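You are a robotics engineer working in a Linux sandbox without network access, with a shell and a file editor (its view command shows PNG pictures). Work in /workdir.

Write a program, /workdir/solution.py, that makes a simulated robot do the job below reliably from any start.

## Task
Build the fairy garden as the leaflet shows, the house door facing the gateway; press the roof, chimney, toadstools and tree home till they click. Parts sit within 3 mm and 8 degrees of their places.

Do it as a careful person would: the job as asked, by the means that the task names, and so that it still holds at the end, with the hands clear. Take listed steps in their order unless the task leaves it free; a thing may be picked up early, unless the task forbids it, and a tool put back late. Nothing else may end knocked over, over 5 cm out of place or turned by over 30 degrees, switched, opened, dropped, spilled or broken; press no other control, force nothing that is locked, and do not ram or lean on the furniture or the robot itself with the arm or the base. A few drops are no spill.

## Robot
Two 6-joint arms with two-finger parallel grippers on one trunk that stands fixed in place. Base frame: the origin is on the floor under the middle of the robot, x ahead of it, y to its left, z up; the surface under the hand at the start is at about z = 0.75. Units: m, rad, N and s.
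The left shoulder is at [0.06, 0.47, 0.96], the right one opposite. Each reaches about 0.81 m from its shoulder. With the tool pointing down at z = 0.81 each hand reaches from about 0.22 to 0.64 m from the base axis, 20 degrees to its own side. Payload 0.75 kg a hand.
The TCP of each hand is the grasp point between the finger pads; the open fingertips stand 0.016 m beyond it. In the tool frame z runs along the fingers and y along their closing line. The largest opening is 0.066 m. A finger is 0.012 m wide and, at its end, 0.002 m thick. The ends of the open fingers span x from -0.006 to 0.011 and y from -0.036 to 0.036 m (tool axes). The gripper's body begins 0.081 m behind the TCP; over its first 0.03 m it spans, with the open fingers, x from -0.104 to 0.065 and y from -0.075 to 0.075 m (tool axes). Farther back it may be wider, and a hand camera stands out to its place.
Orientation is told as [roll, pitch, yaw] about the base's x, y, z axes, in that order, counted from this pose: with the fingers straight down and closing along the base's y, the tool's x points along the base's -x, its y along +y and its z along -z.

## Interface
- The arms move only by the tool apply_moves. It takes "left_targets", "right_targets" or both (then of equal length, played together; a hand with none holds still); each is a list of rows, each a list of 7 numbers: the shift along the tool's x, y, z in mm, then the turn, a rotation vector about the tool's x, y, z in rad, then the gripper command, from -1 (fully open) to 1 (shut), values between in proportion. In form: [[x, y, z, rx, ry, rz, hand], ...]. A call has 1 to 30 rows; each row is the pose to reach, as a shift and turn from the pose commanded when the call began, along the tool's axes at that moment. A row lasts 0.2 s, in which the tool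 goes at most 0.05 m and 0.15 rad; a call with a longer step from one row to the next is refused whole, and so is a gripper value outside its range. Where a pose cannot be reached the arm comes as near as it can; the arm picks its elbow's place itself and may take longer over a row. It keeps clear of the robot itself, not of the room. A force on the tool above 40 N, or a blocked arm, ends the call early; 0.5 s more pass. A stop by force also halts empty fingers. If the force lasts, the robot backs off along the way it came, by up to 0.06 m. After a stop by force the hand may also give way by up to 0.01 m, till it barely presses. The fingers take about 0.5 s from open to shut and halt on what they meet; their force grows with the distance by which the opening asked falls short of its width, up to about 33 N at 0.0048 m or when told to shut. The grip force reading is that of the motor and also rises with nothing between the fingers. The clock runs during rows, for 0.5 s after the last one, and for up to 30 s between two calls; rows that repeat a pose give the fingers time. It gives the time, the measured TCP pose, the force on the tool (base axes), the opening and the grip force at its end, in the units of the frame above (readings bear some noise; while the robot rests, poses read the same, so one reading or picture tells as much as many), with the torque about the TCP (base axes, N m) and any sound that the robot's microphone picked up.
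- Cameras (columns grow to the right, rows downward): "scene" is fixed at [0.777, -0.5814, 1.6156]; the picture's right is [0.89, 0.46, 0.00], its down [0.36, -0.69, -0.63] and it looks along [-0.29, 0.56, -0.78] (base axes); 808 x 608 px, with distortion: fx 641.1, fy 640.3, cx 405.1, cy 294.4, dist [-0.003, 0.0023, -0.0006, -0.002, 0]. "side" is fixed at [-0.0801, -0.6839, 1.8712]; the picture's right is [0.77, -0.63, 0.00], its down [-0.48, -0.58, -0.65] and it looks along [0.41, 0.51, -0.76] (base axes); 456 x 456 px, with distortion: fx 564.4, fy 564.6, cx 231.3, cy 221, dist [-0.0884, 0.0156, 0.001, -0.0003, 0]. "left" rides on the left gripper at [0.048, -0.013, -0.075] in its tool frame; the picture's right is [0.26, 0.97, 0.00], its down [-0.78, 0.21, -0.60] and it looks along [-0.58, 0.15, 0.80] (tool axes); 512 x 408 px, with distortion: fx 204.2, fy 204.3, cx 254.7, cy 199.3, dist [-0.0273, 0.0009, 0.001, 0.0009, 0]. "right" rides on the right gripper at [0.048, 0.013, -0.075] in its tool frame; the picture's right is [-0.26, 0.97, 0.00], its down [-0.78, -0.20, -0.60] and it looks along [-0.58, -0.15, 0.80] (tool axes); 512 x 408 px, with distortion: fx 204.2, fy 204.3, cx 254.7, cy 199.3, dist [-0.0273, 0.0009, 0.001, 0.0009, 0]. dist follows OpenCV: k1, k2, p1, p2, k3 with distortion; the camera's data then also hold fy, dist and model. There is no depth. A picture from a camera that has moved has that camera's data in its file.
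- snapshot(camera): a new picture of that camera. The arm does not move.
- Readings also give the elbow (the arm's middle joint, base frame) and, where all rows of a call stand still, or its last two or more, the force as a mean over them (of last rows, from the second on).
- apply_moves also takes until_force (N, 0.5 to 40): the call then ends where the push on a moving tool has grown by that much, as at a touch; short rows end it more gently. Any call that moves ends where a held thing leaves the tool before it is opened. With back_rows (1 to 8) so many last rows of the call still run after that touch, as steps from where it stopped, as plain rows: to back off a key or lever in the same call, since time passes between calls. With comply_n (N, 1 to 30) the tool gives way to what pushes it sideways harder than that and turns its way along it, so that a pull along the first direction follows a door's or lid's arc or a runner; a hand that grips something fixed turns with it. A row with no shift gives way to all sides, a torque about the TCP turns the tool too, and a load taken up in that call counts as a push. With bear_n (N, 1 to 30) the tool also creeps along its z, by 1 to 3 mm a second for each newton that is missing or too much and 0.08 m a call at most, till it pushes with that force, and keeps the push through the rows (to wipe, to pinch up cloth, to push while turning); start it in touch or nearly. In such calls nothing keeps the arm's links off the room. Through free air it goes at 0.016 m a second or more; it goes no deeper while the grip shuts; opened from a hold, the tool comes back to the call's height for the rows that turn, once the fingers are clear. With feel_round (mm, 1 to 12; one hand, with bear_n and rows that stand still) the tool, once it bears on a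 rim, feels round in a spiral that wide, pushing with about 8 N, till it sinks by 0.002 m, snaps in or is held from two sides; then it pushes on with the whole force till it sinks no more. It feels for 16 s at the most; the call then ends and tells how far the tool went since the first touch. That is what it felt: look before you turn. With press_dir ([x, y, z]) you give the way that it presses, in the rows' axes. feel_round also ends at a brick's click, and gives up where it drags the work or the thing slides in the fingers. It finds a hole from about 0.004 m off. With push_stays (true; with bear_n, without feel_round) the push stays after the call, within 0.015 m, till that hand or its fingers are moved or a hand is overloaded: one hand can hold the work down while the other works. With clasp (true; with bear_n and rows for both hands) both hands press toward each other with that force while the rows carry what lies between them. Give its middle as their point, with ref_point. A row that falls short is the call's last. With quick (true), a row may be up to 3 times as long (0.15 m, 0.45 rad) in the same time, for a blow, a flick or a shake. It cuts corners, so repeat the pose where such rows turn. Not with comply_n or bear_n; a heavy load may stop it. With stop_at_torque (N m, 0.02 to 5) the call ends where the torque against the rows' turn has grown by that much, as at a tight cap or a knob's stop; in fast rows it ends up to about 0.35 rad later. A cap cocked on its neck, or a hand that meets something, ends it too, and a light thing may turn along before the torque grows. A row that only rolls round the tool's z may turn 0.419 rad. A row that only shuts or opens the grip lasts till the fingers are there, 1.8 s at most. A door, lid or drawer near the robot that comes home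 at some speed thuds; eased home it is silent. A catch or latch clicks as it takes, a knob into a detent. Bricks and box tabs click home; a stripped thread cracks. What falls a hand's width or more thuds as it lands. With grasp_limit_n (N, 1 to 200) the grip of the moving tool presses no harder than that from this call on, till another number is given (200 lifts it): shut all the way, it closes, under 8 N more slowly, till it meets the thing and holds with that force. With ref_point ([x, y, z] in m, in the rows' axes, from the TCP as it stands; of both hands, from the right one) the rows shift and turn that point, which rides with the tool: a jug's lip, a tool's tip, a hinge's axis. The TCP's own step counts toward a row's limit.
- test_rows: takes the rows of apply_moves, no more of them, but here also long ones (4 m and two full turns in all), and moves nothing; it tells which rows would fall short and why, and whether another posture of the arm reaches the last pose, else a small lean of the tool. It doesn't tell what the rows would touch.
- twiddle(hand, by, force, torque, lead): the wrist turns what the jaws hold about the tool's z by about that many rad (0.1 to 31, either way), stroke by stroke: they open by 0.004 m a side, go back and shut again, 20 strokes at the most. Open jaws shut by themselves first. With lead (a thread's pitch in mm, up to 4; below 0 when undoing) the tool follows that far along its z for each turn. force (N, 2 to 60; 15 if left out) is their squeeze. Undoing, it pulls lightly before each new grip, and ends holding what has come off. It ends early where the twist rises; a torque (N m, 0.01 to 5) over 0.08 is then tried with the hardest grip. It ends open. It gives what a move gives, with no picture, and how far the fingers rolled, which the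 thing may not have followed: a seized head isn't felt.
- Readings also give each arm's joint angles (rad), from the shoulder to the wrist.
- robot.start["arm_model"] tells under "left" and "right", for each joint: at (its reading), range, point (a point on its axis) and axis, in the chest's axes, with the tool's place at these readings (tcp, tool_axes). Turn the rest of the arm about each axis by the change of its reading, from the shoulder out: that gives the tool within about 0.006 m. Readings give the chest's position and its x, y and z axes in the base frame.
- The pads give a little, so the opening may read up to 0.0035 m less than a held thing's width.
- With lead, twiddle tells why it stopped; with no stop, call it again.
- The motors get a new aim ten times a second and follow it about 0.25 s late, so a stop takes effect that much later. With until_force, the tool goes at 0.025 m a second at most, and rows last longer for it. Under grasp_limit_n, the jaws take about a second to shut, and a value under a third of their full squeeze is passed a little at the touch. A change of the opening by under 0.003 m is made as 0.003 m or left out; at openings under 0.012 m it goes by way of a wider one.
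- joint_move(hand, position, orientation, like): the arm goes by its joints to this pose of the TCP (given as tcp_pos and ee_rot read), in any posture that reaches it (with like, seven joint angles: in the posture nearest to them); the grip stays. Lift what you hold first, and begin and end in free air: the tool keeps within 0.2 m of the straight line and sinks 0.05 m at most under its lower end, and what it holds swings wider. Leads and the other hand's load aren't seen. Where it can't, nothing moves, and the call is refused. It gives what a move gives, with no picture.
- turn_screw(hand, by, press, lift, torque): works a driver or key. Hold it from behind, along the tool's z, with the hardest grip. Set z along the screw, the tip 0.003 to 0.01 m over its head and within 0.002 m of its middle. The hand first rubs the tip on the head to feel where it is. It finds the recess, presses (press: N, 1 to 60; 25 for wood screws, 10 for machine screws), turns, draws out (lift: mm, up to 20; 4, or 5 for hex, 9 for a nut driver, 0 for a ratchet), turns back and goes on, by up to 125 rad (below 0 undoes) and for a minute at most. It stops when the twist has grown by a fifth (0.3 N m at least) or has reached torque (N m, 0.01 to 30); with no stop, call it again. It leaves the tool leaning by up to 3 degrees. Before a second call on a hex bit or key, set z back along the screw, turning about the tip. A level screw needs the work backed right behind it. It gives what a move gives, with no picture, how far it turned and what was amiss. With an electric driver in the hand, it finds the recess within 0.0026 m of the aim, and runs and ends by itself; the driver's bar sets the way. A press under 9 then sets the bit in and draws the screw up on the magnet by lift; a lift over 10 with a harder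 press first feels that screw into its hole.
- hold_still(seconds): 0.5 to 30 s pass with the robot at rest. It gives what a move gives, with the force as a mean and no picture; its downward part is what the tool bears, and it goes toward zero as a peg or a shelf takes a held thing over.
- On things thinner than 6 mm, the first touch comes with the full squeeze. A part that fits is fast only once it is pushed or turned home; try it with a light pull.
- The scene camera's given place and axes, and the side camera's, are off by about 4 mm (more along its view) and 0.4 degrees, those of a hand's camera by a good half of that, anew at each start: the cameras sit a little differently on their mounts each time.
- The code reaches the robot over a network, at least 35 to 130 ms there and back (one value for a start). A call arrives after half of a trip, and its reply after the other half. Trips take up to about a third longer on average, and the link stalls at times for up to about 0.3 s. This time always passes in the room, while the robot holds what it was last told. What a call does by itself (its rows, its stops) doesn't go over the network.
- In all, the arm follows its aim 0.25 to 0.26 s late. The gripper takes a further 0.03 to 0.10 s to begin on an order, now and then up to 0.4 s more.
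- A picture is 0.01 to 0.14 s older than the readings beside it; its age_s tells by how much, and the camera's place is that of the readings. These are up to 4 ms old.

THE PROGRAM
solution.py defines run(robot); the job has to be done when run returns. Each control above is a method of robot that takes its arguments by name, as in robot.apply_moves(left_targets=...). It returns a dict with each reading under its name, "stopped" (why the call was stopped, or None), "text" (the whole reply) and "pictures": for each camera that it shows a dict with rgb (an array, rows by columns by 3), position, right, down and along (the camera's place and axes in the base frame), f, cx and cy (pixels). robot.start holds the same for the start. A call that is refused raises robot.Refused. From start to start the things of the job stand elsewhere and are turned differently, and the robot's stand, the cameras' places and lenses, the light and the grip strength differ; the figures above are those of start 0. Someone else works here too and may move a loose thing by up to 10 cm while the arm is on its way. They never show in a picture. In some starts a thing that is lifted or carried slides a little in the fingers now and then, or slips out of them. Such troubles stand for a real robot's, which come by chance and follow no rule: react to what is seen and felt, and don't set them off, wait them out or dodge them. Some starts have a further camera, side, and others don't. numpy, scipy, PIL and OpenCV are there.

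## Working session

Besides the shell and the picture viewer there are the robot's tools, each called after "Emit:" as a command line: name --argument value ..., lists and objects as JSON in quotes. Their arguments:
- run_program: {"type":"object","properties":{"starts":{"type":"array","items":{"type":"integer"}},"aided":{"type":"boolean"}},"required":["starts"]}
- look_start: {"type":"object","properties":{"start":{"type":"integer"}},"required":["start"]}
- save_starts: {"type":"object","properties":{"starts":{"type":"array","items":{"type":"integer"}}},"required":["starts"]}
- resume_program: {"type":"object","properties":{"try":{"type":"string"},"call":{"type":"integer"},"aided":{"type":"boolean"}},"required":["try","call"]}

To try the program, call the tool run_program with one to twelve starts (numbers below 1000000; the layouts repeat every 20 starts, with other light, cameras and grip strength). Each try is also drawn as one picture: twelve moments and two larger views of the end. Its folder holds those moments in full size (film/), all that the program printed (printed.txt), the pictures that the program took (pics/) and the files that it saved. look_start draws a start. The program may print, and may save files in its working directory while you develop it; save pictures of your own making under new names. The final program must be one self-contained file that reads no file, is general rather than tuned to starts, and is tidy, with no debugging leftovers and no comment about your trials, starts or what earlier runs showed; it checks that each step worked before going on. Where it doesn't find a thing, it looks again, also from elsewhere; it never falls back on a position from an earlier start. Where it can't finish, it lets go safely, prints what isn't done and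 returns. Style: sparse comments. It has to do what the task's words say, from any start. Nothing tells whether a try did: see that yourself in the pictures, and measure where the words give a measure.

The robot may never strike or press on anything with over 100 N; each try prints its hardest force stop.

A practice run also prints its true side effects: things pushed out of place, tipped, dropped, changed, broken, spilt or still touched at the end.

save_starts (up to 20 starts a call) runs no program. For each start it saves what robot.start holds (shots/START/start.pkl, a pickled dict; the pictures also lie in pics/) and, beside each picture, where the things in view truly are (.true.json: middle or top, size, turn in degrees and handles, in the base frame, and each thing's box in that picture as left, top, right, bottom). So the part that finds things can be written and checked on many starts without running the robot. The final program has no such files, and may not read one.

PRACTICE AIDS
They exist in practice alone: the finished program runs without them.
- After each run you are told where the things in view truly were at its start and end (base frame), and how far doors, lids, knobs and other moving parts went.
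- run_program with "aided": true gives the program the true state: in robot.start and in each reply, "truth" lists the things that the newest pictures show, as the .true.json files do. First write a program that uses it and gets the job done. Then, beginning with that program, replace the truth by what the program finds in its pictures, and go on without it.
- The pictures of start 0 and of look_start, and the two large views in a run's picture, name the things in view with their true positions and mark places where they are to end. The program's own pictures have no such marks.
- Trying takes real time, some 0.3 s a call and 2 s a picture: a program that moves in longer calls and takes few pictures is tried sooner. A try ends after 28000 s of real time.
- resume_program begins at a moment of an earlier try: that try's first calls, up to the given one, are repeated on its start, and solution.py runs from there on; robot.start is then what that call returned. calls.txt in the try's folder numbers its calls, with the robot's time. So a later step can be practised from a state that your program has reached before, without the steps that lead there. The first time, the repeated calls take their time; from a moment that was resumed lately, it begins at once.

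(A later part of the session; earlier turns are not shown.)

```bash
cd /workdir; df -h . | tail -1; wc -l src/*.py; ls runs | tail -20; cat dev/ed.py
```

```text
/dev/vda        252G   39G   43G  48% /
   139 src/a_base.py
   107 src/b_shape.py
   201 src/c_view.py
   240 src/d_kit.py
   225 src/e_arm.py
   220 src/f_room.py
   237 src/g_find.py
   161 src/h_job.py
   374 src/i_scout.py
   558 src/j_build.py
  2462 total
038_start161
038_start162
038_start163
038_start164
038_start165
038_start166
038_start167
038_start168
039_start169
039_start170
039_start171
039_start172
039_start173
039_start174
039_start175
039_start176
039_start177
039_start178
039_start179
039_start180
def sub(f,a,b,n=1):
    f='/workdir/src/'+[g for g in __import__('os').listdir('/workdir/src') if g[0]==f][0] if len(f)==1 else f
    s=open(f).read(); assert s.count(a)==n,(f,a,s.count(a)); open(f,'w').write(s.replace(a,b))
def between(f,a,b,new):
    import os
    f='/workdir/src/'+[g for g in os.listdir('/workdir/src') if g[0]==f][0]
    s=open(f).read(); assert s.count(a)==1,(a,s.count(a)); i=s.index(a); j=s.index(b,i) if b else len(s); open(f,'w').write(s[:i]+new+s[j:])
```

```bash
cd /workdir; cat src/g_find.py
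```

```text
# ---------------------------------------------------------------- finding things

CELL = 0.0025
FLOOR = box(np.arange(0.2, 0.86, CELL), np.arange(-0.62, 0.6, CELL), [TABLE]).reshape(264, -1, 3)
CHROMA = np.array([[1 / 3, 1 / 3, 1 / 3], [1, -1, 0], [0, -1, 1]], np.float32)


def shifts(reach, step):
    span = np.arange(-reach, reach + step / 2, step)
    return box(span, span, [0])


def yawed(spot, rest, step, full=2 * np.pi):
    return frame(about(Z, np.arange(0, full - 1e-6, step)), spot) @ rest


def table_points(view):
    """The points at the table's height that every fourth row and column of the picture show."""
    size = view.image[2::4, 2::4].shape[:2]
    return view.ground(np.argwhere(np.ones(size))[:, ::-1] * 4 + 1.5, TABLE).reshape(*size, 3)


def covered(view, screens, margin=0):
    points = table_points(view)
    hidden = screened(view.eye, points.reshape(-1, 3), screens).reshape(points.shape[:2])
    return cv2.dilate(np.uint8(hidden), np.ones((2 * margin + 1,) * 2)) > 0


def bare(view, others):
    """Where, in every fourth row and column of the picture, nothing known hides the table."""
    points = table_points(view)
    return (np.all((points >= FLOOR[0, 0] - 0.01) & (points <= FLOOR[-1, -1] + 0.01), -1)
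            & ~covered(view, view.screens, 2) & ~covered(view, others))


def without_print(view, others):
    """A view that is blind to the leaflet, whose pictures and margins look like parts."""
    for screen in (screen for screen in others if screen[0] is LEAFLET):
        view = copy(view)
        view.blind = cv2.resize(np.float32(covered(view, [screen], 2)), view.image.shape[1::-1]) > 0.5
    return view


def tinted(view, clear):
    """Each pixel's colour relative to the bare table round it."""
    logs = np.log(cv2.GaussianBlur(view.image, (0, 0), 0.7) + 6) @ CHROMA.T
    coarse = logs[2::4, 2::4]
    table = np.median(coarse[clear], 0) if clear.any() else coarse.mean((0, 1))
    for sigma in (20, 12, 7):
        weight = (clear * np.exp(-0.5 * norm((coarse - table) / (0.04 * sigma, 0.07, 0.1)) ** 2))[..., None]
        sums = cv2.GaussianBlur(np.dstack([coarse * weight, weight]).astype(np.float32), (0, 0), sigma)
        table = (sums[..., :3] + 0.01 * table) / (sums[..., 3:] + 0.01)
    return logs - cv2.resize(table.astype(np.float32), logs.shape[1::-1])


def likeness(tints, colours):
    """How surely each tint is one of the colours, rather than the table in light or shade."""
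    def near(colour, scatter):
        return np.exp(-0.5 * np.sum(((tints - np.float32(colour)) / np.float32(scatter)) ** 2, -1))

    own = sum(near(colour, np.array([0.4, 0.07, 0.09]) + 0.2 * norm(np.array(colour[1:]))) for colour in colours)
    return own / (own + 0.15 + 12 * near((0, 0, 0), (0.1, 0.03, 0.04)) + 3 * near((-0.4, 0.03, -0.05), (0.3, 0.05, 0.07)))


def disc(radius):
    kernel = cv2.getStructuringElement(cv2.MORPH_ELLIPSE, (2 * round(radius / CELL) + 1,) * 2)
    return kernel / kernel.sum()


def peaks(score, count, apart):
    score, found = score.copy(), []
    while len(found) < count and score.max() > 0.06:
        found.append(np.unravel_index(score.argmax(), score.shape))
        score[norm(FLOOR - FLOOR[found[-1]]) < apart] = 0
    return found


def sharpness(view, points):
    """About how many pixels a millimetre of the table spans there."""
    sight = view.eye - points
    return sight[..., 2] / norm(sight) ** 2 * view.focal[0] * MM


def unglared(view, pixels):
    return np.interp(view.read(cv2.blur(view.image[..., 1], (15, 15)), pixels), (225, 252), (1, 0.45))


def scan(shape, poses, views, others, moves, paints=None):
    """Each pose's best shift by the edges, and by the paint that lies inside the outline but not outside; best first."""
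    found = []
    for pose in poses:
        score = np.zeros(len(moves))
        for k, view in enumerate(views):
            pixels, normals, flow, _, outer = view.outline(shape, pose, others, 130)
            pixels = pixels + np.moveaxis(flow[..., :3] @ moves.T, 2, 0)
            score += view.match(pixels, normals) / len(views)
            for depth in (-3.5, -1.5, 1.5, 3.5) if paints else ():
                seen = view.read(paints[k], pixels[:, outer] + depth * normals[outer])
                score -= np.sign(depth) * seen.sum(1) / max(outer.sum(), 15) / (4 * len(views))
        found.append((score.max(), shifted(pose, moves[score.argmax()])))
    return sorted(found, key=lambda option: -option[0])


class Survey:
    """Some views, and a chart of the colours on the table, and on the supports that stand on it, put together from them."""

    def __init__(self, views, others=(), height=0.01, supports=()):
        self.views = [without_print(view, others) for view in views]
        self.tints, self.floor, total, weights = {}, FLOOR, 0, 1e-4
        if supports:
            tops = Room([place(pose, shape.solids[0]) for shape, pose in supports]).sunk(FLOOR)
            self.floor = FLOOR + tops[..., :1] * MM * Z
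        for view in self.views:
            clear = bare(view, others)
            self.tints[view] = tinted(view, clear & bare(view, supports) if supports else clear)
            pixels = view.project(self.floor + height * Z)
            clear = view.read(cv2.resize(np.float32(clear), view.image.shape[1::-1]) > 0.5, pixels)
            weight = (sharpness(view, FLOOR) * unglared(view, pixels)) ** 4 * view.inside(pixels) * clear
            total, weights = total + view.read(self.tints[view], pixels) * weight[..., None], weights + weight
        self.chart = (total / weights[..., None]).astype(np.float32)
        self.strange = np.zeros(weights.shape, np.float32)
        for pose in (pose for shape, pose in supports if shape is SAUCER):
            self.strange[(norm(FLOOR - pose[:3, 3]) < 0.114) & (weights > 0.01) & (likeness(self.chart, [GRASS]) < 0.3)] = 0.5

    def best(self, spot, radius, others, count=1):
        """The views that show the spot best."""
        points = spot + lathe((radius, 0.005), (radius / 2, 0.02), sides=8)

        def worth(view):
            pixels = view.project(points)
            shown = (view.inside(pixels) & ~screened(view.eye, points, view.screens)) * (1 - 0.5 * screened(view.eye, points, others))
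            return shown.mean() ** 3 * sharpness(view, spot) * unglared(view, pixels).mean()

        return sorted(self.views, key=worth, reverse=True)[:count]

    def evidence(self, colours, others):
        """Where the colours show, or anything else than grass on the lawn."""
        evidence = np.maximum(likeness(self.chart, colours), self.strange)
        for shape, pose in others:
            hull = cv2.convexHull(np.int32((place(pose, shape.corners) - FLOOR[0, 0])[:, 1::-1] / CELL + 0.5).copy())
            cv2.fillConvexPoly(evidence, hull, 0)
            cv2.polylines(evidence, [hull], True, 0, 2)
        return evidence

    def rectangles(self, colours, size, others, count, askew=np.pi / 2):
        """Poses of the rectangles of this size that the colours fill best."""
        evidence, yaws, scores = np.minimum(self.evidence(colours, others), 0.3), np.arange(-askew, askew, 0.05), []
        cells = shifts(CELL * 98, CELL).reshape(197, 197, 3)
        for rot in about(Z, yaws):
            beyond = (np.abs(cells @ rot)[..., :2] - np.array(size) / 2).max(-1)
            inner, ring = beyond < 0, np.abs(beyond - 0.022) < 0.01
            scores.append(cv2.filter2D(evidence, -1, inner / inner.sum() - ring / ring.sum()))
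        return [frame(about(Z, yaws[np.argmax(scores, 0)[cell]]), FLOOR[cell]) for cell in peaks(np.max(scores, 0), count, 0.05)]

    def clutter(self, others):
        """Boxes round the large things that aren't part of the kit."""
        mask = np.uint8(self.evidence([WOOD, GLOSSY_WOOD, BROWN, GREY, PINK], others) > 0.5)
        for operation, radius in ((cv2.MORPH_CLOSE, 0.012), (cv2.MORPH_OPEN, 0.042), (cv2.MORPH_DILATE, 0.006)):
            mask = cv2.morphologyEx(mask, operation, np.uint8(disc(radius) > 0))
        outlines = (cv2.boxPoints(cv2.minAreaRect(contour))[:, ::-1] * CELL + FLOOR[0, 0, :2]
                    for contour in cv2.findContours(mask, cv2.RETR_EXTERNAL, cv2.CHAIN_APPROX_NONE)[0])
        return [Shape([np.vstack([level(outline / MM, 0), level(outline / MM, 110)])]) for outline in outlines]

    def rate(self, kind, pose, view, others, reach):
        """The pose fitted to one view, and how well it explains it; what is hidden there counts for little."""
        shape, paints = kind.shape, [likeness(self.tints[view], kind.colours)]
        basis = spread((0.002, 0.002, 0.001), (0.02, 0.02, 0.1 if kind.period(pose) else 0), shape.middle @ pose[:3, :3].T)
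        fit = track(shape, scan(shape, [pose], [view], others, shifts(reach, 0.002), paints)[0][1], basis, [view], others)
        score = scan(shape, [fit.pose], [view], others, shifts(0.001, 0.001), paints)[0][0]
        shown = min(1, fit.count / max(1, len(shape.outline(place(inverse(pose), view.eye)[0], 2 / view.focal[0], shape.detail)[0])))
        return fit.pose, shown * (score + fit.score) + (1 - shown) * 0.5

    def blobs(self, kind, others, count):
        """Spots where the kind's colours stand out, and how much of them there is round about."""
        thick, reach = np.sort(np.ptp(kind.shape.corners, axis=0))[1] / 2, kind.shape.radius + 0.008
        evidence = self.evidence(kind.colours, others)
        inner, near, far = (cv2.filter2D(evidence, -1, disc(radius)) for radius in (thick, reach, reach + 0.012))
        share = (reach / (reach + 0.012)) ** 2
        around = (far - share * near) / (1 - share)
        score = (inner - 1.5 * around) * (FLOOR[..., 1] > -0.52)
        return [(self.floor[cell], around[cell]) for cell in peaks(score, count, max(0.025, 1.2 * thick))]

    def find(self, kind, others, count=5, askew=False, also=()):
        """For a few spots, the best pose there of a part of this kind, at rest or else askew, with its rating; best first."""
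        shape, found = kind.shape, []
        step, moves = min(0.26, 0.006 / shape.radius), shifts(min(shape.radius * 0.7, 0.03), 0.002)
        for spot, around in self.blobs(kind, others, count) + [(self.floor[norm(FLOOR - spot) == norm(FLOOR - spot).min()][0], 0)
                                                               for spot in also]:
            views, options = self.best(spot, shape.radius, others, 2 + askew), []
            paints = [likeness(self.tints[views[0]], kind.colours)]
            first, *scans = (scan(shape, yawed(spot, rest, step, kind.period(rest) or step), views[:1], others, moves, paints)
                             for rest in kind.rests + (kind.postures if askew else []))
            for _, pose in first[:3] + sorted((each[0] for each in scans), key=lambda option: -option[0])[:6]:
                if askew:
                    pose = seek(shape, pose, spread(4 * MM, 0.13, pose[:3, :3] @ shape.middle), views, others).pose
                rated = [self.rate(kind, pose, view, others, 0.008 * (view is not views[0] or askew)) for view in views]
                pose = pose if askew else rated[0][0]
                sunk = max((other.depth(place(inverse(at) @ pose, shape.corners)).max() for other, at in others), default=0)
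                upset = abs(pose[2, 2] - kind.rests[0][2, 2]) > 0.5 and not askew
                rating = np.average([rating for _, rating in rated], weights=(2, 1, 1)[:len(rated)])
                options.append((rating - np.clip(sunk / MM - 5, 0, 10) / 10 - 0.2 * upset - max(around - 0.05, 0), pose))
            found.append(max(options, key=lambda option: option[0]))
        return sorted(found, key=lambda option: -option[0])


def find_saucer(views, garden):
    """Fits the garden to the round patch of green: the fit, and the view in which it was made."""
    survey = Survey(views, height=LAWN * MM)
    for cell in peaks(cv2.filter2D(likeness(survey.chart, [GRASS]), -1, disc(0.12)) * (FLOOR[..., 0] < 0.72), 1, 0):
        view, = survey.best(FLOOR[cell], 0.1, ())
        found = scan(garden, yawed(FLOOR[cell], np.eye(4), 0.07), [view], (), shifts(0.03, 0.003))
        basis = spread((0.004, 0.004, 0.006), (0.04, 0.04, 0.03), LAWN * MM * Z)
        return max((seek(garden, pose, basis, [view]) for _, pose in found[:5]), key=lambda fit: fit.score), view
    return None, None


def find_rack(survey, shape, others):
    fits = []
    for pose in survey.rectangles([WOOD, GLOSSY_WOOD, BROWN], (0.23, 0.17), others, 4):
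        views = survey.best(pose[:3, 3], 0.1, others, 2)
        poses = pose @ frame(about(Z, np.add.outer((0, np.pi), np.arange(-0.06, 0.07, 0.03)).ravel()))
        pose = scan(shape, poses, views, others, shifts(0.014, 0.002))[0][1]
        fits.append(seek(shape, pose, spread((0.002, 0.002, 0.001), (0, 0, 0.02)), views, others))
    return max(fits, key=lambda fit: fit.score, default=None)


def find_leaflet(survey, others):
    """Fits the leaflet to the strip of paper along its foot."""
    fits = []
    for pose in survey.rectangles([GREY, CREAM], (0.02, 0.42), others, 4, 0.6):
        views = survey.best(pose[:3, 3] + 0.1 * (X + Z), 0.12, others, 3)
        poses = pose @ frame(about(Z, np.arange(-0.04, 0.05, 0.02)), -0.015 * X)
        pose = scan(LEAFLET, poses, views, others, shifts(0.03, 0.003) * (0.4, 1, 1))[0][1]
        fits.append(seek(LEAFLET, pose, spread((0.002, 0.003, 0), (0, 0, 0.01)), views, others))
    return max(fits, key=lambda fit: fit.score, default=None)
```

```bash
cd /workdir; cat src/i_scout.py
```

```text
# ---------------------------------------------------------------- knowing where things are

# the left hand's round over the table, which the right hand mirrors: x, y, z, azimuth, tilt
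ROUND = np.array([(0.38, 0.36, 0.92, -1.2, -0.4), (0.38, 0.12, 0.92, -0.8, -0.4), (0.38, 0.2, 0.98, 0, -0.4),
                  (0.5, 0.2, 0.92, 0.8, -0.4), (0.5, 0.36, 0.92, 0.4, -0.4), (0.56, 0.44, 0.92, 0.4, -0.2),
                  (0.62, 0.2, 0.92, 0, 0.4), (0.62, 0.2, 0.92, -0.8, 0.4)])
PLAINEST_FIRST = ["roof", "red cap", "square stone", "three-sided stone", "flower pot", "tree", "house", "round stone",
                  "block", "orange cap", "chimney", "tall stalk", "short stalk", *RACKED]
COMBED = box((0.3, 0.5, 0.68), np.arange(-0.4, 0.6, 0.19), [TABLE])
PLAIN, SURE, LIKELY = 1.15, 0.85, 0.6
NEARBY = 0.13
ARM_DOUBT = 1.8 * MM, 0.005


def grounded(shape, pose):
    return shifted(pose, (TABLE - place(pose, shape.corners)[:, 2].min()) * Z)


def door_votes(view, pose, others):
    """For each turn of the house by 2 degrees, how well the blue door and the windows' dark frames show on its wall."""
    degrees, heights = np.meshgrid(np.arange(0, 360, 2), np.arange(18, 47))
    aside = 180 - np.abs(180 - degrees)
    across, up = (aside - 62) / 2.4, heights - 34.7
    frames = (np.hypot(across, up) < 5.9) & ((np.hypot(across, up) > 4.6) | (np.minimum(np.abs(across), np.abs(up)) < 0.5))
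    points, normals = house_wall(degrees.ravel(), heights.ravel())
    points, normals = place(pose, points * MM), normals @ pose[:3, :3].T
    pixels, facing = view.project(points), np.sum(unit(view.eye - points) * normals, 1)
    shown = np.interp(facing, (0.15, 0.45), (0, 1)) * view.inside(pixels) * ~screened(view.eye, points, view.screens + others)
    wall, shown = np.log(view.sample(pixels.reshape(*degrees.shape, 2)).clip(0) + 5), shown.reshape(degrees.shape)
    blue = wall[..., 2] - wall[..., 0]
    blue = np.clip((blue - np.percentile(blue[shown >= shown.max() / 2], 30)) / 0.4 - 0.5, 0, 1)
    lines = np.clip(cv2.morphologyEx(wall[..., 0], cv2.MORPH_BLACKHAT, np.ones((5, 5))) / 0.4, 0, 1)
    lines, frames = (cv2.GaussianBlur(np.float32(each), (0, 0), 1) for each in (lines, frames))
    pairs = ((aside < 19) & (heights < 42), 2 * blue - 1), (6 * frames, lines - 0.35 * frames.max())
    return sum(np.array([np.sum(np.roll(pattern, k, 1) * shown * seen) for k in range(180)]) for pattern, seen in pairs)


class Scout(Hands):
    def __init__(self, robot):
        super().__init__(robot)
        shapes = {"saucer": SAUCER, "rack": RACK, "leaflet": LEAFLET}
        self.named = {name: Thing(name, shape) for name, shape in shapes.items()}
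        self.named["block"] = Thing("block", BLOCK.shape, BLOCK)
        self.named.update({name: Thing(name, kind.shape, kind, clicks) for name, kind, *_, clicks in STEPS})
        self.things = list(self.named.values())
        self.saucer, self.rack = self.named["saucer"], self.named["rack"]
        for name, spot in RACKED.items():
            self.named[name].base, self.named[name].seat = self.rack, spot
        self.sightings, self.marks, self.overview = [], [], []
        self.lost = self.astray = True

    def learn(self, view, fit, moved=False):
        """Calibrates the arms by one more sighting of the saucer."""
        if fit is None or fit.score < 0.6 or fit.count < 50:
            return False
        if moved:
            self.marks.append(frame(about(Z, heading(fit.pose[:3, 0])), np.r_[fit.pose[:2, 3], TABLE]))
        self.sightings.append((view.arm.hand, view.readings, len(self.marks) - 1, inverse(fit.pose) @ view.pose,
                               sighting_weight(view, fit)))
        self.marks = calibrate(self.arms, self.sightings, self.marks)
        self.saucer.settle(self.marks[-1])
        return True

    def garden(self):
        """The saucer with the parts that sit in it."""
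        return Group([(SAUCER, np.eye(4))] + [(thing.shape, inverse(self.saucer.pose) @ thing.pose)
                                              for thing in self.known(self.saucer) if thing.root is self.saucer])

    def fit_saucer(self, view, shift, turning):
        pose, others = self.saucer.pose, self.others(*(thing for thing in self.things if thing.root is self.saucer))
        fit = seek(self.garden(), pose, camera_spread(view, pose, shift, turning), [view], others)
        fitted(self.saucer, [view], pose, fit)  # dev
        return fit

    def sweep(self, arm):
        side, views = 1 if arm.hand == "left" else -1, []
        arm.open(OPEN)
        arm.bias = np.zeros(6)
        for x, y, z, azimuth, tilt in ROUND * (1, side, 1, side, 1):
            arm.swing(pointing([x, y, z], azimuth, tilt))
            views.append(self.look(arm))
        arm.swing(forward(arm.hand, PARKED[arm.hand]))
        return views

    def survey(self):
        """Both hands look over the whole table; calibrates them and finds everything that lies loose."""
        views, moved = [], True
        for arm in self.arms.values():
            self.park(arm)
        for arm in self.arms.values():
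            own = self.sweep(arm)
            fit, first = find_saucer(own, self.garden())
            if self.learn(first, fit, moved):
                moved = False
                for view in sorted(own, key=lambda view: norm(view.eye - self.saucer.middle)):
                    self.renew(view)
                    if view is not first:
                        self.learn(view, self.fit_saucer(view, 0.004, 0.025))
            views += own
        if moved:
            raise Mishap("the saucer isn't to be seen")
        for view in views:
            self.renew(view)
        loose = [self.named[name] for name in PLAINEST_FIRST if self.named[name].base is None]
        for thing in loose:
            thing.lose()
        self.find_fixtures(views)
        self.overview, self.lost, self.astray = views, False, False
        self.find_loose(loose)
        missing = [thing for thing in loose if thing.seat is None and thing.kind is not BLOCK]
        if missing:
            self.overview += self.comb(sorted(COMBED, key=lambda spot: spot[1]))
            self.find_loose(missing)

    def comb(self, spots):
        """A look down on each of the spots, from the left and the right in turn."""
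        views = []
        for k, spot in enumerate(spots):
            arm = self.nearest(spot)
            self.park(self.other(arm))
            dislike = sloping(1.15, heading(spot - SHOULDER[arm.hand]) + 0.7 * (-1) ** k)
            if self.vantage(arm, spot + lathe((0.05, 0.03), sides=6), 0.22, dislike):
                views.append(self.look(arm))
        return views

    def find_loose(self, loose):
        """Finds these parts where they lie on the table, and takes a closer look where there is doubt."""
        survey, doubtful = Survey(self.overview, self.others()), []
        for thing in loose:
            leads = [(rating, pose) for rating, pose in survey.find(thing.kind, self.others()) if rating > LIKELY]
            for rating, pose in leads[:1]:
                log("found", thing.name, rating, pose[:3, 3] / MM, np.degrees(np.arccos(pose[2, 2])), *(r for r, _ in leads[1:2]))  # dev
                thing.askew = False
                if thing.kind is not BLOCK or rating > SURE:
                    thing.settle(grounded(thing.shape, pose))
                if thing.kind is not BLOCK and (rating < SURE or rating < PLAIN and len(leads) > 1 and rating < leads[1][0] + 0.25):
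                    doubtful.append((thing, leads))
        block, roof = self.named["block"], self.named["roof"]
        if block.seat is None and roof.seat is not None and roof.base is None:
            block.settle(frame(pos=np.r_[roof.middle[:2], TABLE]))
        for thing, leads in doubtful:
            self.follow_up(thing, leads)

    def follow_up(self, part, leads):
        for rating, pose in leads[:3]:
            part.settle(pose)
            if rating > LIKELY and self.study(part):
                return
        part.settle(None)

    def rummage(self, part, views, count, also=()):
        """Leads to a part that may lean on something, or lie on the lawn or the rack."""
        others = self.others(part, self.saucer, self.rack)
        survey = Survey(views, others, supports=[(thing.shape, thing.pose) for thing in (self.saucer, self.rack)])
        leads = survey.find(part.kind, others, count, True, also)
        log("rummage", part.name, *(x for r, p in leads[:3] for x in (r, place(p, part.shape.middle)[0] / MM, np.degrees(np.arccos(p[2, 2])))))  # dev
        return leads

    def search(self, part):
        """Looks for a part that has gone astray: round the spot where it was last, then everywhere."""
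        if part.last is not None:
            views = self.comb(part.last * (1, 1, 0) + level(polygon(0.04, 4), TABLE))
            self.follow_up(part, self.rummage(part, views, 4, [part.last]) if views else [])
        if part.seat is None:
            self.survey()
        if part.seat is None:
            self.follow_up(part, self.rummage(part, self.overview, 6))
        if part.seat is None:
            raise Mishap(f"the {part.name} isn't to be seen")

    def find_fixtures(self, views):
        """Finds the rack, the leaflet and whatever large things stand about."""
        others = [(thing.shape, thing.pose) for thing in self.known() if thing.root is self.saucer]
        survey = Survey(views, others, 0.015)
        laden = rack_shape(*(place(thing.seat, piece) for thing in self.things if thing.base is self.rack for piece in thing.shape.pieces))
        for thing, fit in ((self.rack, find_rack(survey, laden, others)), (self.named["leaflet"], find_leaflet(survey, others))):
            log(thing.name, fit and fit.score)  # dev
            if fit and fit.score > (0.3 if thing.seat is None else 0.5):
                thing.settle(grounded(thing.shape, fit.pose))
            elif thing.seat is None:
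                raise Mishap(f"the {thing.name} isn't to be seen")
        self.things = list(self.named.values())
        for shape in survey.clutter(self.others()):
            self.things.append(Thing("clutter", shape))
            self.things[-1].settle(frame(pos=TABLE * Z))

    def circle_saucer(self):
        """Both hands look at the saucer from several sides, which finds it anew and calibrates them there."""
        moved = True
        for arm in (arm for arm in self.arms.values() if not self.held(arm)):
            self.park(self.other(arm))
            arm.bias = np.zeros(6)
            for aside, elevation, distance in ((0, 1.2, 0.28), (1.1, 0.9, 0.2), (0.5, 0.6, 0.2), (-0.5, 0.7, 0.18), (-1.1, 1.0, 0.22)):
                dislike = sloping(elevation, heading(self.saucer.middle - SHOULDER[arm.hand]) + aside)
                if self.vantage(arm, place(self.saucer.pose, lathe((80, LAWN), sides=6) * MM), distance, dislike, [self.saucer]):
                    view = self.look(arm)
                    fit = find_saucer([view], self.garden())[0] if moved else self.fit_saucer(view, 0.004, 0.02)
                    moved = not self.learn(view, fit, moved) and moved
        self.lost = self.astray = moved
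        if moved:
            raise Mishap("the saucer isn't where it was")

    def locate(self, *arms):
        """A picture by each arm, whose place is corrected by the saucer in it; the saucer may have crept, too."""
        for arm in arms:
            arm.bias = np.zeros(6)
        views, found = [self.look(arm) for arm in arms], {}
        for view in views:
            fit = self.fit_saucer(view, 0.002, 0.008)
            if fit.score < 0.6:
                fit = max(fit, self.fit_saucer(view, 0.005, 0.02), key=lambda fit: fit.score - 0.02 * fit.surprise)
            if fit.score > 0.45 and fit.count > 20:
                found[view] = fit.pose
        if not found:
            self.astray = True
            raise Mishap("the saucer isn't where it was")
        crept = np.mean([gap(self.saucer.pose, pose) for pose in found.values()], 0)
        self.saucer.settle(twisted(self.saucer.pose, crept * (0.2, 0.2, 0, 0, 0, 0.2)))
        for view, pose in found.items():
            view.arm.correct(self.saucer.pose @ inverse(pose))
            self.renew(view)
        return views

    def triangulate(self, views, doubts):
        """Fits the garden, the doubted things and the arms to the views at once; gives each thing's pose and score."""
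        garden = [thing for thing in self.known() if thing.root is self.saucer]
        doubts = {**{thing: thing.doubt(0.5, 0.7) * (thing is not self.saucer) for thing in garden}, **doubts}
        owners, terms, scores = [view.arm for view in views] + list(doubts), [], dict.fromkeys(doubts, 0)
        for view, (thing, doubt) in product(views, doubts.items()):
            pose, others, blocks = thing.pose, self.others(thing), {thing: doubt}
            if len(view.outline(thing.shape, pose, others, thing.shape.detail)[0]) < 15:
                continue
            for arm, sign in ((view.arm, -1), (thing.base, 1)):
                if isinstance(arm, Arm):
                    blocks[arm] = blocks.get(arm, 0) + sign * spread(*ARM_DOUBT, (arm.pose - pose)[:3, 3])
            basis = np.hstack([blocks.get(owner, np.zeros((6, 6))) for owner in owners])
            fit = seek(thing.shape, pose, basis, [view], others)
            fitted(thing, [view], pose, fit)  # dev
            scores[thing] = max(scores[thing], fit.score * min(1, fit.count / 30))
            if fit.score > 0.5:
                terms.append((basis, gap(pose, fit.pose), firmness(thing.shape, fit, view.eye)))
        x = fuse(*map(np.array, zip(*terms))) if terms else np.zeros(6 * len(owners))
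        x = dict(zip(owners, x.reshape(-1, 6)))
        for view in views:
            view.arm.correct(twisted(view.arm.pose, spread(*ARM_DOUBT) @ x[view.arm]) @ inverse(view.arm.pose))
            self.renew(view)
        return {thing: (twisted(thing.pose, doubt @ x[thing]), scores[thing]) for thing, doubt in doubts.items()}

    def regain(self, part, views):
        """Searches for a held part that may have turned or slid between the fingers."""
        arm, others, before = part.base, self.others(part), part.gripped
        pad, axes = arm.pose @ frame(pos=(PAD, 0, TIP - 4 * MM)), arm.pose[:3, :3]
        poses = pad @ frame(about(Y, np.radians(np.arange(-60, 61, 4)))) @ inverse(pad) @ part.pose
        paints = [likeness(tinted(view, bare(view, self.others())), part.kind.colours) for view in views]
        found = scan(part.shape, poses, views, others, shifts(0.01, 0.00125)[:, (0, 2, 1)] @ axes.T, paints)
        fits = [self.refit(part, views, (1, 0.7, 1), (1, 2, 1), axes, pose) for pose in [part.pose] + [pose for _, pose in found[:4]]]
        shown = np.array([fit.count + 1 for fit in fits]) / max(fit.count + 1 for fit in fits)
        ratings = shown * [fit.score + scan(part.shape, [fit.pose], views, others, shifts(MM, MM), paints)[0][0] - 0.5 for fit in fits]
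        log("  regain", *ratings, gap(part.pose, fits[np.argmax(ratings)].pose) @ np.kron(np.eye(2), axes) / MM)  # dev
        if max(ratings) > ratings[0] + 0.05:
            part.settle(fits[np.argmax(ratings)].pose, arm)
            part.gripped = part.seat
        return part.gripped is not before

    def freedom(self, thing):
        """By how many degrees a loose thing's tilt and heading may be off."""
        if thing.kind in (ROOF, TREE) or thing.askew:
            return 5, 5, 5 * (thing.kind is not ROOF)
        return 0.5, 0.5, 5 if thing.kind is None or thing.kind.period(thing.pose) else 0

    def study(self, part):
        """Looks closely at a loose part, from more sides if need be, and brings it and its neighbours up to date."""
        arm, views, best = self.nearest(part.middle), [], (0, None, None)
        bearing, before = heading(part.middle - SHOULDER[arm.hand]), part.pose
        self.park(self.other(arm))
        for distance, elevation, azimuth in ((0.14, 1.2, None), (0.21, 1.3, None), (0.15, 0.85, bearing + 1), (0.15, 0.85, bearing - 1)):
            if best[0] > PLAIN or not self.vantage(arm, part.corners[::3], distance, sloping(elevation, azimuth), [part]):
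                continue
            view, others = self.look(arm), self.others(part)
            views.append(view)
            self.refresh_around(part, view)
            found = [(rating, part.away(pose) > 0.025, pose)
                     for rating, pose in Survey([view], others).find(part.kind, others, 3) if part.away(pose) < NEARBY]
            log("study", part.name, *(f"{r:.2f}/{part.away(p) / MM:.0f}" for r, _, p in found[:5]))  # dev
            rating, moved, pose = max(found, key=lambda option: option[0] - 0.25 * option[1], default=(0, False, None))
            if rating - 0.25 * moved > max(SURE, best[0]):
                part.settle(pose)
                best = (SURE if moved else rating), pose, view
        leads = self.rummage(part, views, 2, [part.middle]) if views and best[0] < PLAIN else []
        leads = [(rating, pose) for rating, pose in leads if part.away(pose) < NEARBY]
        part.askew = bool(leads) and leads[0][0] > max(SURE, best[0] + 0.12)
        if not part.askew and best[0] < SURE:
            part.lose()
            return False
        part.settle(leads[0][1] if part.askew else best[1])
        self.examine(arm, part, views[-1] if part.askew else best[2], before)
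        return True

    def refresh_around(self, part, view):
        for thing in self.known(part):
            near = norm((thing.middle - part.middle)[:2]) < thing.shape.radius + 0.08
            if near and thing.base is None and not thing.askew and (thing.kind or thing is self.rack):
                fit = self.refit(thing, [view], (5, 5, 1.5), (0.5, 0.5, self.freedom(thing)[2] if thing.kind else 1))
                if fit.score > 0.55 and fit.count > 30:
                    thing.settle(grounded(thing.shape, fit.pose))

    def examine(self, arm, part, view, before):
        """Fits a part closely, and finds out what doesn't show at a glance: a stalk's ends, the door, what the roof stands on."""
        if not part.askew:
            part.settle(self.refit(part, [view], (2, 2, 2), self.freedom(part)).pose)
            sight, lift = part.middle - view.eye, part.corners[:, 2].min() - TABLE
            part.settle(shifted(part.pose, -lift * sight / sight[2]))
        if part.kind in STALKS:
            along = part.pose[:3, 2] @ before[:3, 2]
            part.ends *= np.sign(along) * (abs(along) > 0.9)
            self.tell_ends(part, [view])
            for aside in (1.57, -1.57, 0.8):
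                dislike = sloping(0.9, heading(part.pose[:3, 2]) + aside)
                if part.ends < 0.1 and self.vantage(arm, part.corners[::3], 0.115, dislike, [part]):
                    self.tell_ends(part, [self.look(arm)])
        elif part.kind is HOUSE:
            self.find_door(arm, part, view)
        elif part.kind is ROOF:
            self.find_pedestal(arm, part)

    def tell_ends(self, stalk, views):
        """Adds to the evidence on which end is the foot; true if that has changed."""
        for view in views:
            fit = self.refit(stalk, [view], (2, 2, 2), (2, 2, 3))
            fits = [self.refit(stalk, [view], (0.5, 0.5, 0.5), (1, 1, 1), pose=pose) for pose in (fit.pose, stalk.reversed(fit.pose))]
            stalk.ends += (fits[0].score - fits[1].score) * (fit.count > 40)
            log("  ends", stalk.ends, *(fit.score for fit in fits))  # dev
        swapped, stalk.ends = stalk.ends < 0, abs(stalk.ends)
        if swapped:
            stalk.settle(stalk.reversed(stalk.pose), stalk.base)
        return swapped

    def find_pedestal(self, arm, roof):
        """If the roof may stand on its block, looks under it for the way that the block is turned."""
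        block = self.named["block"]
        if block.seat is None or norm((block.middle - roof.middle)[:2]) < 0.02:
            foot = roof.pose[:3, 3] * (1, 1, 0) + TABLE * Z
            if self.vantage(arm, foot + lathe((0.02, 0.008), sides=6), 0.14, sloping(0.4), [roof, block]):
                view = self.look(arm)
                seen = self.refit(roof, [view], (3, 3, 7), (1, 1, 0)).pose
                others = self.others(roof, block) + [(roof.shape, seen)]
                paints = [likeness(tinted(view, bare(view, others)), BLOCK.colours)]
                poses = yawed(seen[:3, 3], frame(pos=-9 * MM * Z), 0.06, np.pi / 2)
                score, pose = scan(PEDESTAL, poses, [view], others, shifts(0.002, 0.001), paints)[0]
                log("pedestal", score, np.degrees(heading(pose[:3, 0])), seen[:3, 3] / MM, foot / MM)  # dev
                if score > 0.25:
                    block.shape = PEDESTAL
                    block.settle(frame(pose[:3, :3], foot))
                    roof.settle(frame(pos=foot + 9 * MM * Z))

    def door_turn(self, house, pose, views):
        """By how much the house is turned from this pose, or None if its wall doesn't tell."""
        spots = [self.refit(house, [view], (4, 4, 3), (1, 1, 0), pose=pose).pose for view in views]
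        votes = sum(door_votes(view, spot, self.others(house)) for view, spot in zip(views, spots))
        best = votes.argmax()
        log("  door", 2 * best, votes[best], np.roll(votes, -best)[8:-7].max())  # dev
        return wrap(np.radians(2 * best)) if votes[best] > np.roll(votes, -best)[8:-7].max() + 25 else None

    def find_door(self, arm, house, view):
        views, first = [view], heading(house.middle - view.eye)
        for aside in (0, 1.5, -1.5, 3):
            if self.vantage(arm, house.corners[::3], 0.15, sloping(0.75, first + aside), [house]):
                views.append(self.look(arm))
                angle = self.door_turn(house, house.pose, views)
                if angle is not None:
                    turned = house.pose @ frame(about(Z, angle))
                    return house.settle(self.refit(house, views[-1:], (2, 2, 1), (0.3, 0.3, 2), pose=turned).pose)
```

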